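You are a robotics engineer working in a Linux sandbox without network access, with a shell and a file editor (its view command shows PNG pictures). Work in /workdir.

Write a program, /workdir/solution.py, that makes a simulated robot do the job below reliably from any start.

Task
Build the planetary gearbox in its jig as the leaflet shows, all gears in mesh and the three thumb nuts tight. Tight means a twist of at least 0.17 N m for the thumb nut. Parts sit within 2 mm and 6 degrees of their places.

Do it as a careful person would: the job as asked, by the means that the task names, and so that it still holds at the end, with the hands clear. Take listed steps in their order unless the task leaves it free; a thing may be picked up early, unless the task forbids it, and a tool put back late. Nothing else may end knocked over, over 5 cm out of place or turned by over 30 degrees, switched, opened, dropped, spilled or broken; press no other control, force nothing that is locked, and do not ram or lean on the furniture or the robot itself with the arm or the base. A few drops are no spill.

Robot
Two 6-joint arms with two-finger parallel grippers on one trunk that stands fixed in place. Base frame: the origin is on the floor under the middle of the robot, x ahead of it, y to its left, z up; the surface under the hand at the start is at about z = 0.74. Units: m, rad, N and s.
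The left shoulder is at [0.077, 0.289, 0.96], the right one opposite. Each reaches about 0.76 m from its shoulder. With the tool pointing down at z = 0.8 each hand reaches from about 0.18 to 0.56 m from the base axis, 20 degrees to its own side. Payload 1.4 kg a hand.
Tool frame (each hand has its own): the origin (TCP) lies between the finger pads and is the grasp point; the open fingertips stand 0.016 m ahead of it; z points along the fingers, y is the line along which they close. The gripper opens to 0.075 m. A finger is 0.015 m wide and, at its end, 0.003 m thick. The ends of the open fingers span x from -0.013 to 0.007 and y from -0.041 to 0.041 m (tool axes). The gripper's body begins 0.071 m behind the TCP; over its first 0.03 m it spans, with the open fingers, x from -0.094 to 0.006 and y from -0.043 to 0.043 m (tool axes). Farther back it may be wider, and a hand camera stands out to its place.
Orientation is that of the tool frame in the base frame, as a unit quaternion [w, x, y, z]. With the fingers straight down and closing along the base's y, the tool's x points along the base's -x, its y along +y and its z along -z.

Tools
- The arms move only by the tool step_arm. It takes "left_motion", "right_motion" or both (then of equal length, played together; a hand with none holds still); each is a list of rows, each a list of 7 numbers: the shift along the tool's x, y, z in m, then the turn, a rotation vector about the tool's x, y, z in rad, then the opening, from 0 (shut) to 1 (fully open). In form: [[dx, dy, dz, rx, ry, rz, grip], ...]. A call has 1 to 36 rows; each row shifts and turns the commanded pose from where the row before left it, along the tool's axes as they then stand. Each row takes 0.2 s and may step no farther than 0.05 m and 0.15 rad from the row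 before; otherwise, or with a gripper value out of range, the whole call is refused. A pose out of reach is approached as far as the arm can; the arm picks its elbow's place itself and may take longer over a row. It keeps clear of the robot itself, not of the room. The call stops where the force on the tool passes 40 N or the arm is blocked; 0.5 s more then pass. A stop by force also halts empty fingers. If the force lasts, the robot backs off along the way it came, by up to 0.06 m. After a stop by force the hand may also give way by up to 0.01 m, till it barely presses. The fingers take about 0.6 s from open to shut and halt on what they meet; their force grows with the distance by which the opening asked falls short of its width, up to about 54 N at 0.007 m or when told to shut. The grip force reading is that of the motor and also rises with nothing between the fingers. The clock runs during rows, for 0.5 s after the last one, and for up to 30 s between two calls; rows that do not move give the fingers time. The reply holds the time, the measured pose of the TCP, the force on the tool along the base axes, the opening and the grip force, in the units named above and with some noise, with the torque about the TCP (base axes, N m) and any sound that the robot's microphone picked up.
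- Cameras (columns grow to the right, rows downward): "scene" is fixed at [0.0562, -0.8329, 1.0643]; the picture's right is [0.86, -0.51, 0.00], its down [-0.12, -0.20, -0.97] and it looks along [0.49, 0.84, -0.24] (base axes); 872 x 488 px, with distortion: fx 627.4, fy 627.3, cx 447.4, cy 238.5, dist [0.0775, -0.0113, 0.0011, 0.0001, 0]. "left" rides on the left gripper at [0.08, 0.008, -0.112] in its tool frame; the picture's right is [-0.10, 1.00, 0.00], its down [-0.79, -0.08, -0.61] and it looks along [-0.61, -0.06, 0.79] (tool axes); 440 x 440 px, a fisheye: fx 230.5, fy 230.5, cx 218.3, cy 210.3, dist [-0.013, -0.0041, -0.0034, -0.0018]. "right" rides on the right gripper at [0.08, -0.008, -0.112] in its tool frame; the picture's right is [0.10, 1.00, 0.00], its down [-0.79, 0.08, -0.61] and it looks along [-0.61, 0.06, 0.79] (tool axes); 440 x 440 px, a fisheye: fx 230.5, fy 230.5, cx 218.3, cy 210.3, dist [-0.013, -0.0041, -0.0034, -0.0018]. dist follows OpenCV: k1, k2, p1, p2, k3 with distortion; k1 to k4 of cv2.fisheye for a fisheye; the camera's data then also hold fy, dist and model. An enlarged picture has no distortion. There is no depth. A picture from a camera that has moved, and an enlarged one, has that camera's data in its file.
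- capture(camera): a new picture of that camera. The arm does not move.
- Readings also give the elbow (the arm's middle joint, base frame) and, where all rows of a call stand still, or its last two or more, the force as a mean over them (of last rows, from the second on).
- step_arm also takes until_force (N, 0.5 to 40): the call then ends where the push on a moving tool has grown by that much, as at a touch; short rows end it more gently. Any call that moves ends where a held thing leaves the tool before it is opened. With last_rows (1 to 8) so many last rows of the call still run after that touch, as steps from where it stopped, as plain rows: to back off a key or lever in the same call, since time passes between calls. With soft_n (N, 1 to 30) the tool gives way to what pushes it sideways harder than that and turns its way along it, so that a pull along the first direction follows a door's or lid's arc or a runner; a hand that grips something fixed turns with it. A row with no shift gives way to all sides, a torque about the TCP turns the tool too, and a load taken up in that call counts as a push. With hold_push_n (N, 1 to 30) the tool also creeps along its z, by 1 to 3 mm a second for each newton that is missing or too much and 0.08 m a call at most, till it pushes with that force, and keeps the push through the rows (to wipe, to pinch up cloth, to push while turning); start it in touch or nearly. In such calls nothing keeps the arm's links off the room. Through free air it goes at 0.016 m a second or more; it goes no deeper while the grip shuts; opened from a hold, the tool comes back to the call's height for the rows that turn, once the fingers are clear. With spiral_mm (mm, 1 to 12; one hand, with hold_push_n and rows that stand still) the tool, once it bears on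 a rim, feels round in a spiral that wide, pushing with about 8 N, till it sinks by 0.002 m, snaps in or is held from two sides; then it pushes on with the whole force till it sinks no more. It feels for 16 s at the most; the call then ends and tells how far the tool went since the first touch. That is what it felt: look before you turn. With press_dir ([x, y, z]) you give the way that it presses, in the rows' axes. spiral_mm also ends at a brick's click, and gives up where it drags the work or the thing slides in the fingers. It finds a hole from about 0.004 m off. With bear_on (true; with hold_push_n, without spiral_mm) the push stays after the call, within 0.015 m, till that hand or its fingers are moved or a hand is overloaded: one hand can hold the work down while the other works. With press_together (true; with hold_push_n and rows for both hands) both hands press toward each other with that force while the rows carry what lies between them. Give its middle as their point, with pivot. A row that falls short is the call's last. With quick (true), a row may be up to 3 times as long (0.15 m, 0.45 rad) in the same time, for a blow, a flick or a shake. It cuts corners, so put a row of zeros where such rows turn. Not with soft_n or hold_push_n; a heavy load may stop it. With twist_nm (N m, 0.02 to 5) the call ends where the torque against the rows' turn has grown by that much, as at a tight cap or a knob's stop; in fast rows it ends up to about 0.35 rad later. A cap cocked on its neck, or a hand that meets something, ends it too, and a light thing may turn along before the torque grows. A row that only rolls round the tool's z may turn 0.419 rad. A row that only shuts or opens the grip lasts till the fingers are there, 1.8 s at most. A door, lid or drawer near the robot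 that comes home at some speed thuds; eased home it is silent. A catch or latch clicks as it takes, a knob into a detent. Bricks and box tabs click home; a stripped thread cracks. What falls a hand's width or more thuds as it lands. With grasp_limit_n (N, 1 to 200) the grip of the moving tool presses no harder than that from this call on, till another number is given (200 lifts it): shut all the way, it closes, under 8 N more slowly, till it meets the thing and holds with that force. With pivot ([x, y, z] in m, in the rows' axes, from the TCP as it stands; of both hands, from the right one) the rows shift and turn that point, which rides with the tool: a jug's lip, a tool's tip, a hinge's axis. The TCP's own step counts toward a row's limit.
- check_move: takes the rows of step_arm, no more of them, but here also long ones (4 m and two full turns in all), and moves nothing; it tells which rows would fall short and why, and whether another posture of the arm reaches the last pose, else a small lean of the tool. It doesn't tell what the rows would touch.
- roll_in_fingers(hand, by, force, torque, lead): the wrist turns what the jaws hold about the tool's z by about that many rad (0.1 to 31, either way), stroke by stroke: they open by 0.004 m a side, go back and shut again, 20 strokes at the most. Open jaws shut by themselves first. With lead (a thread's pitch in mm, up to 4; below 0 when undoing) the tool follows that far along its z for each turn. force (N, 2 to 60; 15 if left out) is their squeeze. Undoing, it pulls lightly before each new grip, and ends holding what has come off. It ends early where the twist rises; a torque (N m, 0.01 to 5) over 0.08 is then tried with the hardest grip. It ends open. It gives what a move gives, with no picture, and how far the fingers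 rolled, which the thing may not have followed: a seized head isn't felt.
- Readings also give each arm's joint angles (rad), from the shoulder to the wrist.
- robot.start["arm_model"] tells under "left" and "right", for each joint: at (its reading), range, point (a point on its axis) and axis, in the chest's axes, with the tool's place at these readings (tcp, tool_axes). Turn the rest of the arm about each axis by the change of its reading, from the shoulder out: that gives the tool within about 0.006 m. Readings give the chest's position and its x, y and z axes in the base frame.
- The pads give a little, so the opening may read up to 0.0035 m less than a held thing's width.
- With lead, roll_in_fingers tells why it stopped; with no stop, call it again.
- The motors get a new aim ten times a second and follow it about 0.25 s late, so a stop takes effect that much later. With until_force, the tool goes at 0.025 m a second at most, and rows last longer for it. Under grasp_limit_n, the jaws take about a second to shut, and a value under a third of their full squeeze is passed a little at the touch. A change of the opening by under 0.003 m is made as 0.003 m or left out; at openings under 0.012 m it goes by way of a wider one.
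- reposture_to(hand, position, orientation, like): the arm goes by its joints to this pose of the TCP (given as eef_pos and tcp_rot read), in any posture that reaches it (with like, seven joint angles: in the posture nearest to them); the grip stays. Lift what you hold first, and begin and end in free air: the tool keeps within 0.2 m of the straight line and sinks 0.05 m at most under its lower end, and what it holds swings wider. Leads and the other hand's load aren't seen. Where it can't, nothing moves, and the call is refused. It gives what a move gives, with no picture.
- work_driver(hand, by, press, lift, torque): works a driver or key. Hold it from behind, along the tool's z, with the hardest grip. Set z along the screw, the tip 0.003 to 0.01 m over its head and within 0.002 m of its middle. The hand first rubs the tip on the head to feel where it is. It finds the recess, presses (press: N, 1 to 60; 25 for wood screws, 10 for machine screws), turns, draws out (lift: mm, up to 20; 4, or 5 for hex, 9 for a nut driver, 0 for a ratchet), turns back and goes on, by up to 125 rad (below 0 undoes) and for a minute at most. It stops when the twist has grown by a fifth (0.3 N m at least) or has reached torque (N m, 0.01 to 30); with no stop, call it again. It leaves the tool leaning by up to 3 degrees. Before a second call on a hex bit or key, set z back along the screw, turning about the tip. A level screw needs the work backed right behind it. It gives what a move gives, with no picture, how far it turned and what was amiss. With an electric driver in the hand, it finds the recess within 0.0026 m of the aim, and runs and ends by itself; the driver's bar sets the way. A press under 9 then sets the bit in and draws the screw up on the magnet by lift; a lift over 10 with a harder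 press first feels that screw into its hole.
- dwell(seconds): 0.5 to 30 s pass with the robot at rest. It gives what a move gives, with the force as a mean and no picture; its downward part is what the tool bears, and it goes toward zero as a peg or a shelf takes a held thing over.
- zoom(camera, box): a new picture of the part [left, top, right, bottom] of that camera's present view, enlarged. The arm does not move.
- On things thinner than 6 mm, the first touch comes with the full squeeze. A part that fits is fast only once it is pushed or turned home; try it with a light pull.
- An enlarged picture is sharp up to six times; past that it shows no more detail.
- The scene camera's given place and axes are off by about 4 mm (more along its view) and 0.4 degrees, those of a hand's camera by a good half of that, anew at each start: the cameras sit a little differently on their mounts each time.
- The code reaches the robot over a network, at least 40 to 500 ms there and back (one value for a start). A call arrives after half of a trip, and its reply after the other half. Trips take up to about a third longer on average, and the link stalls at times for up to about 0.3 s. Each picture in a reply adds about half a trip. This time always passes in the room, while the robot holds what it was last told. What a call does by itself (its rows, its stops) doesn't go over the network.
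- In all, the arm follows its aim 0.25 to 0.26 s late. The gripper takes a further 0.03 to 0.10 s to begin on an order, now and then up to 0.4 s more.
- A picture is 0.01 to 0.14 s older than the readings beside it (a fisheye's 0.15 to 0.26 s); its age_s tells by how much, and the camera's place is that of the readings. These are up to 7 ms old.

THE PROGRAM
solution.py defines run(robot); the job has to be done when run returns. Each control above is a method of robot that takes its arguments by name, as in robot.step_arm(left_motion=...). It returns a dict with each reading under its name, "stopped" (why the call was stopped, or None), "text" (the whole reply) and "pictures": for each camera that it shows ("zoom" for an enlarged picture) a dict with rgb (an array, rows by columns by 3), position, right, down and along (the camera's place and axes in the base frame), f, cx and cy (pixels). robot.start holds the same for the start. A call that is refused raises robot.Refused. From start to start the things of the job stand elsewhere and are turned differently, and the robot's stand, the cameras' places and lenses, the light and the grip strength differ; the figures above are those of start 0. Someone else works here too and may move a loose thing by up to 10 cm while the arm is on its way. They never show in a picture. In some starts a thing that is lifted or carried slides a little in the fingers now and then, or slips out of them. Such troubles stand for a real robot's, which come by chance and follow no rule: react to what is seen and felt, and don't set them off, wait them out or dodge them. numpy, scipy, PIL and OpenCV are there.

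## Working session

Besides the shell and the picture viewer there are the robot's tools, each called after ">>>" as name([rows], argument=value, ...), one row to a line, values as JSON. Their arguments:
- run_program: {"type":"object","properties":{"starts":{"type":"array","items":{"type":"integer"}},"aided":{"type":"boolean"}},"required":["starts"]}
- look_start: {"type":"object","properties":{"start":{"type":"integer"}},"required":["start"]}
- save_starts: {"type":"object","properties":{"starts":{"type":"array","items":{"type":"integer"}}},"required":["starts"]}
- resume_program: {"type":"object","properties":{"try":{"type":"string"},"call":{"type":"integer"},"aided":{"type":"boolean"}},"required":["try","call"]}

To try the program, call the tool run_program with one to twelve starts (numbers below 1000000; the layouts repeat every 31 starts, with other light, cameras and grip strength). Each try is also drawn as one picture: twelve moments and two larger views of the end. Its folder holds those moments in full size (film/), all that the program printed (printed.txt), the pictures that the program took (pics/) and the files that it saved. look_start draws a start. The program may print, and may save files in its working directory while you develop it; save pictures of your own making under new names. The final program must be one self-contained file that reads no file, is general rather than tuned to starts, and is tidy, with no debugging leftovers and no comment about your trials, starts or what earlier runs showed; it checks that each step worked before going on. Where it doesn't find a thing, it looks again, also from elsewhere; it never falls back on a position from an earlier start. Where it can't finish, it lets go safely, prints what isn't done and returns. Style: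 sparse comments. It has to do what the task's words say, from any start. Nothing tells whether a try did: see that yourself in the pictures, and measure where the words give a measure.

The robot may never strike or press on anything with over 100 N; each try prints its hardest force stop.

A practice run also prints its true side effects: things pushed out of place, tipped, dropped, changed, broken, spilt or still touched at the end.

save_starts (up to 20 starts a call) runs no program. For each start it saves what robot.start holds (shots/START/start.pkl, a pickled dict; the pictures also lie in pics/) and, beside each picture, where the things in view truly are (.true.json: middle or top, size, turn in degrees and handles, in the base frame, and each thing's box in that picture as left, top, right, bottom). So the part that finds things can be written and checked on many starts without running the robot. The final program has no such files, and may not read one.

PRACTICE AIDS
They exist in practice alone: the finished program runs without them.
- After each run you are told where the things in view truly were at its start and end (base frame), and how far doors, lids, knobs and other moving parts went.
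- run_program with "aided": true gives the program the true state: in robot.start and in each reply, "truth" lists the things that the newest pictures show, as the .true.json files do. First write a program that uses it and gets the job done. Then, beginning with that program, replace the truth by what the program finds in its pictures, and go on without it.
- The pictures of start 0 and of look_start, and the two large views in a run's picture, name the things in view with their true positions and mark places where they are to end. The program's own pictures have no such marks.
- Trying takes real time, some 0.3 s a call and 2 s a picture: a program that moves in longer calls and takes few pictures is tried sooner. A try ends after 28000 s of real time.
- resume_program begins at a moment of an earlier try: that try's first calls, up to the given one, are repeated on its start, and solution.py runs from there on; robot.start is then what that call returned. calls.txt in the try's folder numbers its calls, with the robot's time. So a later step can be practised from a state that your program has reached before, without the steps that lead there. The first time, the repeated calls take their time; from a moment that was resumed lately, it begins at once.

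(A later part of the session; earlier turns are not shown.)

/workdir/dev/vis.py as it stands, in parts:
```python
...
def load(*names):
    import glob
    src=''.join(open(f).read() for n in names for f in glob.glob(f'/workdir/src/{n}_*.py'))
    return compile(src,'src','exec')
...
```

View /workdir/dev/a.png

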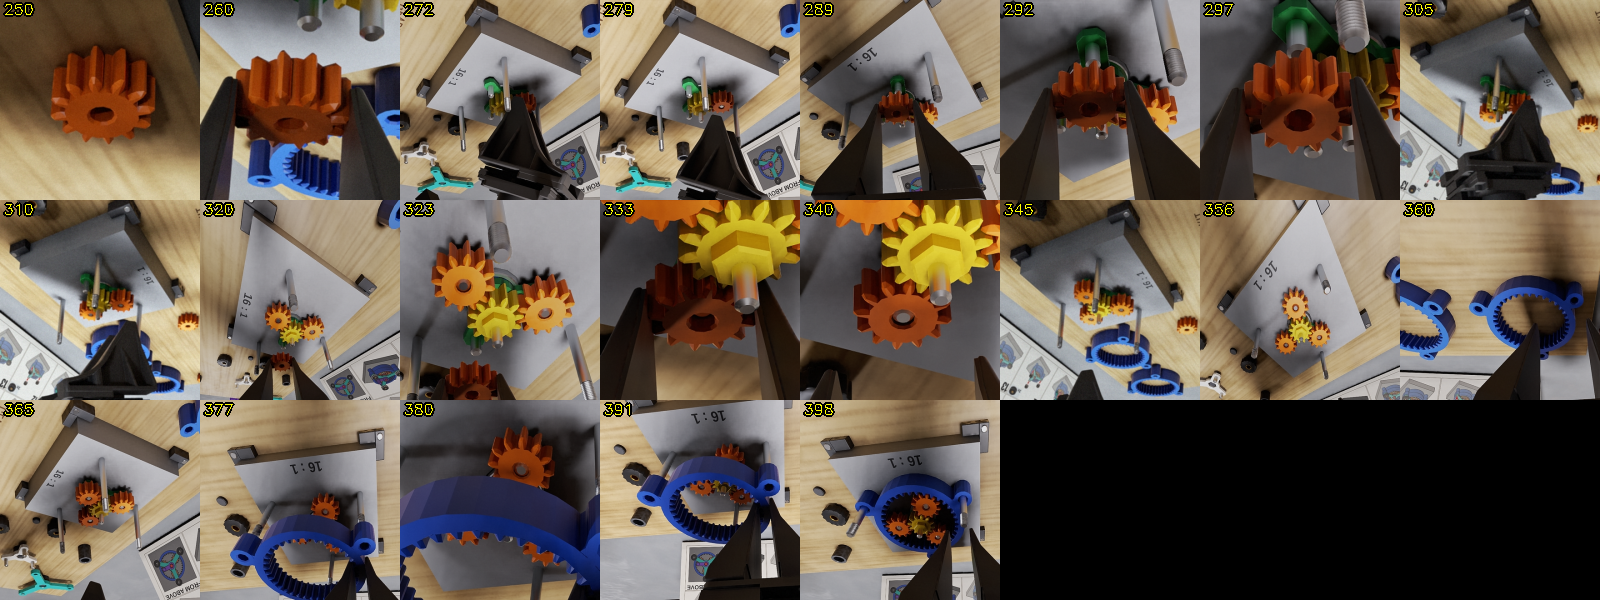

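```bash
cd /workdir; python - <<'EOF'
import json,glob,os,numpy as np,cv2
ims=[]
for s in range(260,272):
    run='/workdir/runs/038_start%d'%s
    P=sorted(glob.glob(run+'/pics/*_zoom.json'),key=lambda f:int(os.path.basename(f).split('_')[0])); calls=[l.split() for l in open(run+'/calls.txt') if 'zoom' in l]
    out=[]
    for f,c in zip(P,calls):
        j=json.load(open(f)); p=np.array(j['position']); a=np.array(j['along']); d=(p[2]-0.76)/max(-a[2],1e-3)
        if float(c[1])>50 and 400<j['f']<620 and p[2]>0.97 and a[2]<-0.68: out.append('%s(t%.0f)'%(os.path.basename(f)[:-10],float(c[1])))
    print(s,' '.join(out))
EOF
```

```text
260 528(t644) 546(t657) 668(t790) 718(t861)
261 054(t65)
262 053(t64) 054(t65) 056(t70) 062(t74) 286(t305) 747(t927) 749(t930)
263 
264 294(t395) 751(t1117)
265 074(t98) 487(t613) 1072(t1611)
266 055(t85) 059(t92) 061(t96) 291(t412)
267 589(t700) 590(t701)
268 054(t72) 452(t638) 463(t648) 469(t655)
269 493(t581) 512(t599) 516(t604)
270 462(t683)
271 
```

```bash
cd /workdir; python - <<'EOF'
import json,glob,os,numpy as np,cv2
def L(s):
    run='/workdir/runs/038_start%d'%s
    P=sorted(glob.glob(run+'/pics/*_zoom.json'),key=lambda f:int(os.path.basename(f).split('_')[0])); calls=[l.split() for l in open(run+'/calls.txt') if 'zoom' in l]
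    return [(os.path.basename(f)[:-10],int(c[0]),float(c[1]),json.load(open(f)),f) for f,c in zip(P,calls)]
for n,c,t,j,f in L(271):
    if c in (40,42,56,59,61,73,85,90): print(n,c,t,j['f'],j['position'],j['along'],cv2.imread(f[:-4]+'png').shape)
EOF
```

```text
050 40 63.8 280.6 [0.4998, 0.009, 1.0195] [0.4991, -0.5526, -0.6674] (440, 440, 3)
052 42 66.8 308.5 [0.365, -0.3002, 1.0622] [0.7442, -0.3297, -0.5809] (440, 440, 3)
069 56 83.9 308.5 [0.4703, -0.3418, 1.0264] [0.9339, -0.038, -0.3554] (440, 440, 3)
073 59 88.1 306.5 [0.4446, -0.1958, 1.0003] [0.9179, 0.3073, -0.2514] (440, 440, 3)
075 61 90.2 307.5 [0.3574, -0.1834, 1.0617] [0.7396, 0.3565, -0.5708] (440, 440, 3)
090 73 105.5 307.5 [0.3287, -0.0503, 1.0275] [0.6401, 0.6826, -0.3526] (440, 440, 3)
104 85 117.9 306.5 [0.4494, -0.0528, 0.9734] [0.8012, 0.5861, -0.1203] (440, 440, 3)
110 90 125.9 305.2 [0.469, 0.2985, 1.0297] [0.9418, -0.0819, -0.3261] (440, 440, 3)
```

```bash
cd /workdir; python - <<'EOF'
import json,glob,os,numpy as np,cv2
def L(s):
    run='/workdir/runs/038_start%d'%s
    P=sorted(glob.glob(run+'/pics/*_zoom.json'),key=lambda f:int(os.path.basename(f).split('_')[0])); calls=[l.split() for l in open(run+'/calls.txt') if 'zoom' in l]
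    return [(os.path.basename(f)[:-10],int(c[0]),float(c[1]),json.load(open(f)),f) for f,c in zip(P,calls)]
for s in range(260,272):
    out=[(n,t) for n,c,t,j,f in L(s) if t>64 and 295<j['f']<318 and j['position'][2]>0.95]
    print(s,' '.join('%s(t%.0f)'%o for o in out))
EOF
```

```text
260 064(t79) 067(t81) 072(t86) 078(t92) 086(t100) 090(t106) 094(t110) 098(t116) 101(t120) 103(t122) 105(t124) 108(t127) 110(t129) 114(t135) 116(t137) 118(t140) 121(t143) 124(t149) 127(t151) 130(t157) 133(t159) 135(t162) 137(t164) 139(t167) 142(t169) 147(t178) 679(t800) 716(t854) 861(t1111)
261 053(t64) 064(t78) 066(t81) 079(t92) 086(t102) 095(t109) 104(t120) 244(t272) 369(t430)
262 069(t84) 082(t95) 085(t99) 093(t108) 100(t114) 103(t118) 558(t616)
263 053(t69) 062(t82) 064(t85) 071(t93) 078(t101) 090(t117) 094(t122)
264 052(t78) 070(t103) 080(t116) 096(t136) 105(t148) 109(t155) 113(t160) 118(t166) 489(t664) 753(t1125) 754(t1125)
265 053(t73) 067(t91) 069(t94) 073(t98) 079(t106) 085(t111) 091(t121) 096(t125) 588(t748)
266 053(t82) 067(t105) 069(t108) 073(t114) 080(t126) 087(t135) 090(t138) 093(t142) 829(t1315) 830(t1316)
267 052(t69) 062(t83) 065(t87) 070(t92) 075(t98) 084(t106) 088(t112) 091(t115) 586(t693) 904(t1214)
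268 053(t71) 064(t88) 078(t105) 090(t117) 097(t124) 114(t144) 118(t152) 123(t156) 409(t545)
269 063(t77) 065(t80) 070(t85) 075(t90) 084(t100) 088(t106) 094(t112) 101(t122) 113(t140)
270 053(t75) 065(t93) 069(t98) 072(t103) 080(t112) 088(t122) 092(t130) 554(t835) 562(t844) 571(t854) 579(t864) 1318(t2148)
271 052(t67) 069(t84) 073(t88) 075(t90) 090(t106) 104(t118) 110(t126) 113(t129) 356(t396) 1042(t1314) 1058(t1340) 1491(t1874)
```

```bash
cd /workdir; python - <<'EOF'
import json,glob,os,numpy as np,cv2
ev={260:(679,716,861),261:(244,369),262:(558,),264:(489,753),265:(588,),266:(829,),267:(586,904),268:(409,),270:(554,1318),271:(356,1042,1058,1491)}
rows=[];S=150
for s,ns in ev.items():
    P=sorted(glob.glob('/workdir/runs/038_start%d/pics/*_zoom.png'%s),key=lambda f:int(os.path.basename(f).split('_')[0])); num=[int(os.path.basename(f).split('_')[0]) for f in P]
    for n in ns:
        k=num.index(n); r=[]
        for i in range(k-3,k+2):
            im=cv2.resize(cv2.imread(P[min(i,len(P)-1)]),(S,S),interpolation=cv2.INTER_AREA); t='%d/%d'%(s,num[min(i,len(P)-1)])
            cv2.putText(im,t,(3,13),0,0.45,(0,0,0),3); cv2.putText(im,t,(3,13),0,0.45,(0,0,255) if i==k else (0,255,255),1); r.append(im)
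        rows.append(np.hstack(r+[np.zeros((S,12,3),np.uint8)]))
if len(rows)%2: rows.append(rows[0]*0)
cv2.imwrite('dev/a.png',np.vstack([np.hstack(rows[i:i+2]) for i in range(0,len(rows),2)]))
EOF
```

```text
(no output)
```

View /workdir/dev/a.png

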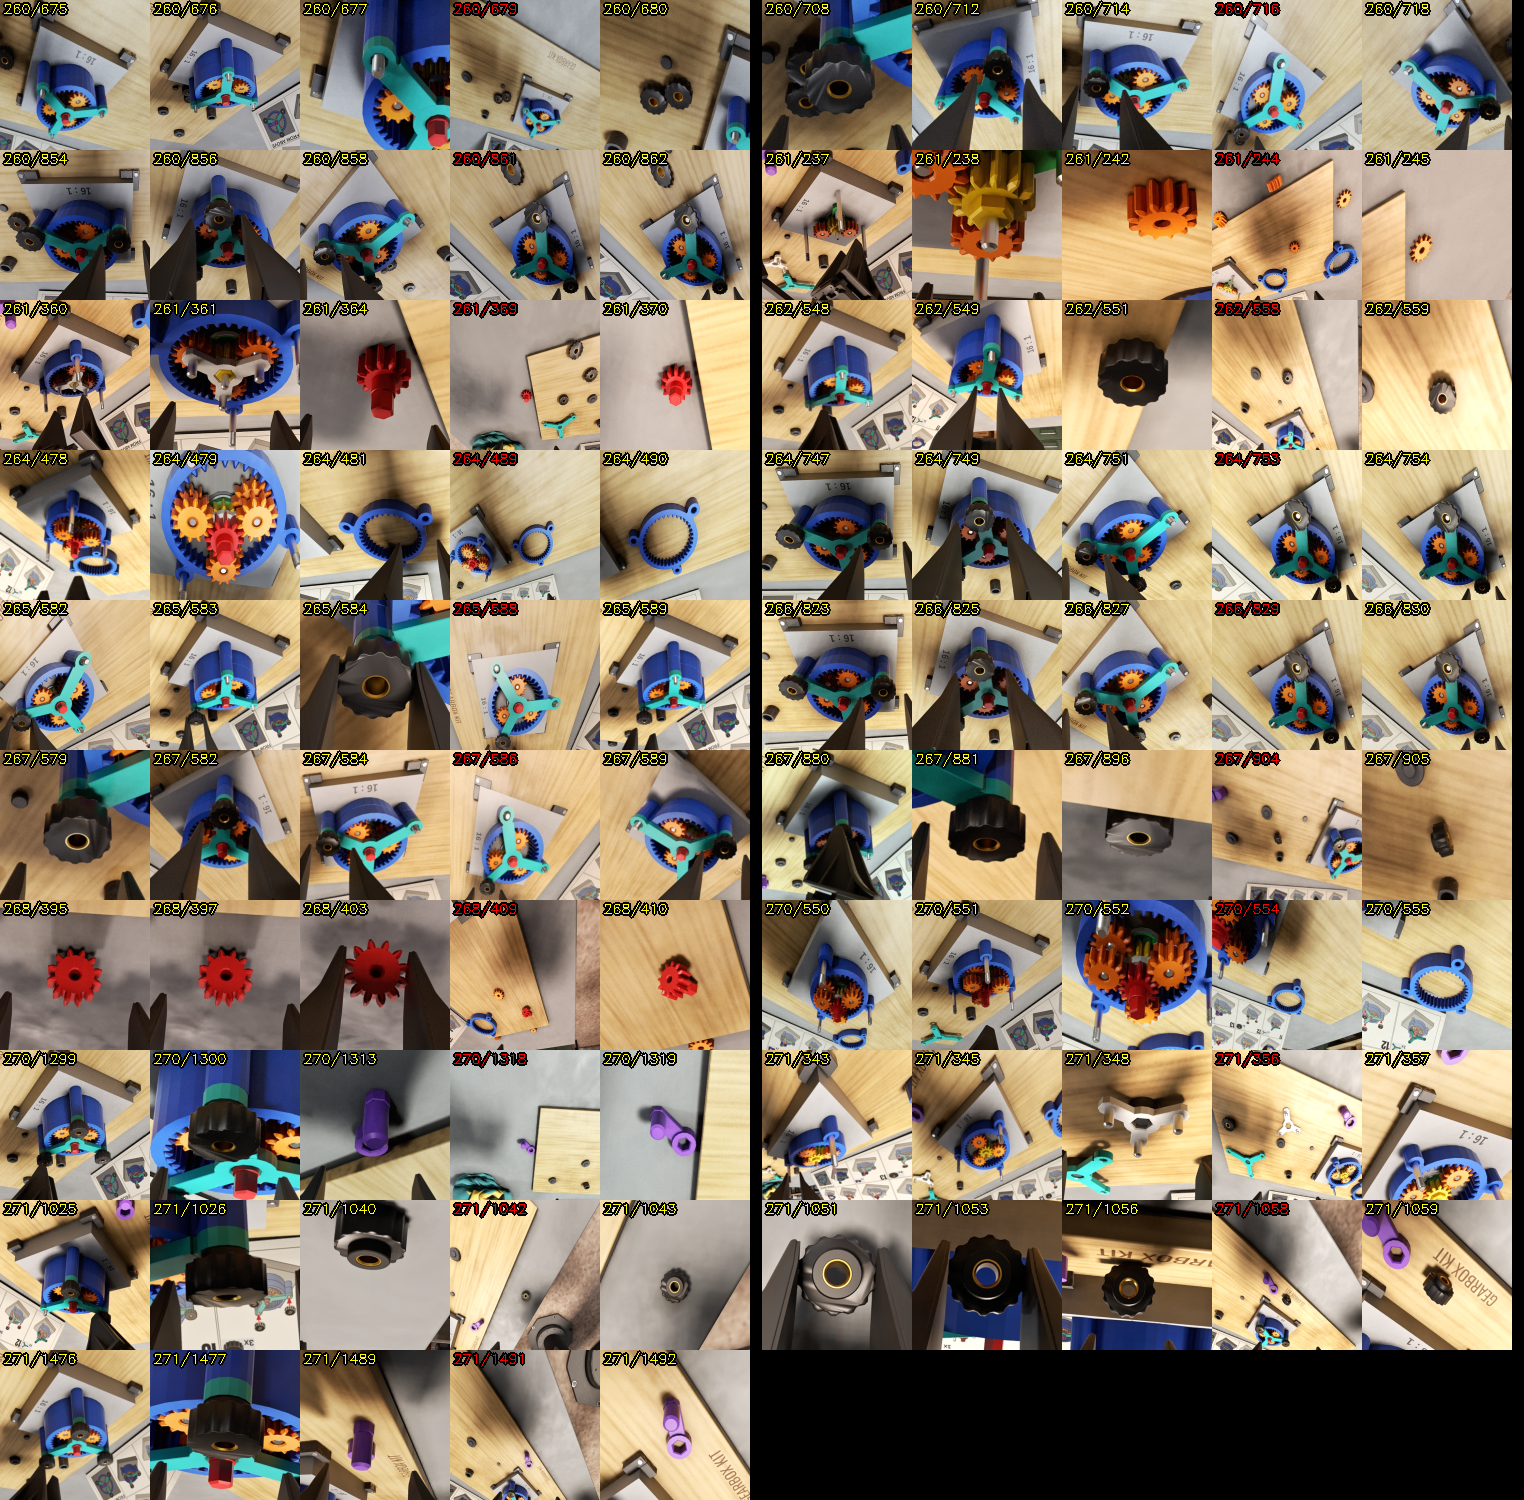

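```bash
cd /workdir; python - <<'EOF'
import glob,os,numpy as np,cv2
rows=[];S=190
for s,n in ((260,680),(267,905),(268,410)):
    P=sorted(glob.glob('/workdir/runs/038_start%d/pics/*_zoom.png'%s),key=lambda f:int(os.path.basename(f).split('_')[0])); num=[int(os.path.basename(f).split('_')[0]) for f in P]
    k=num.index(n); lo=k-15 if s==260 else k-4
    r=[]
    for i in range(lo,lo+(16 if s==260 else 8)):
        im=cv2.resize(cv2.imread(P[i]),(S,S),interpolation=cv2.INTER_AREA); t='%d/%d'%(s,num[i])
        cv2.putText(im,t,(3,13),0,0.45,(0,0,0),3); cv2.putText(im,t,(3,13),0,0.45,(0,255,255),1); r.append(im)
    rows+=[np.hstack(r[i:i+8]) for i in range(0,len(r),8)]
cv2.imwrite('dev/a.png',np.vstack(rows))
EOF
cmp solution.py runs/038_start271/solution.py && echo "solution.py is the file that was tried"
```

```text
solution.py is the file that was tried
```

View /workdir/dev/a.png

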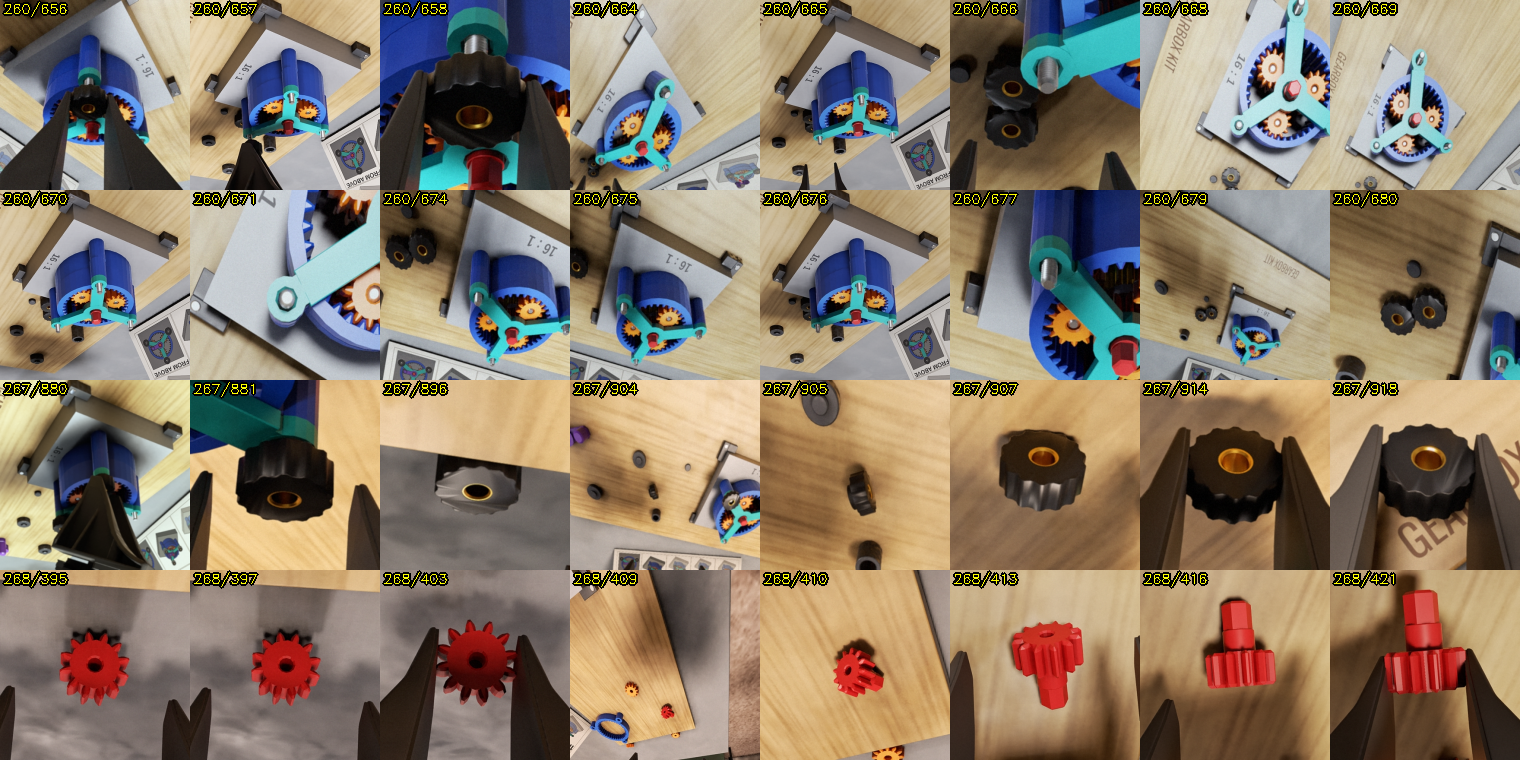

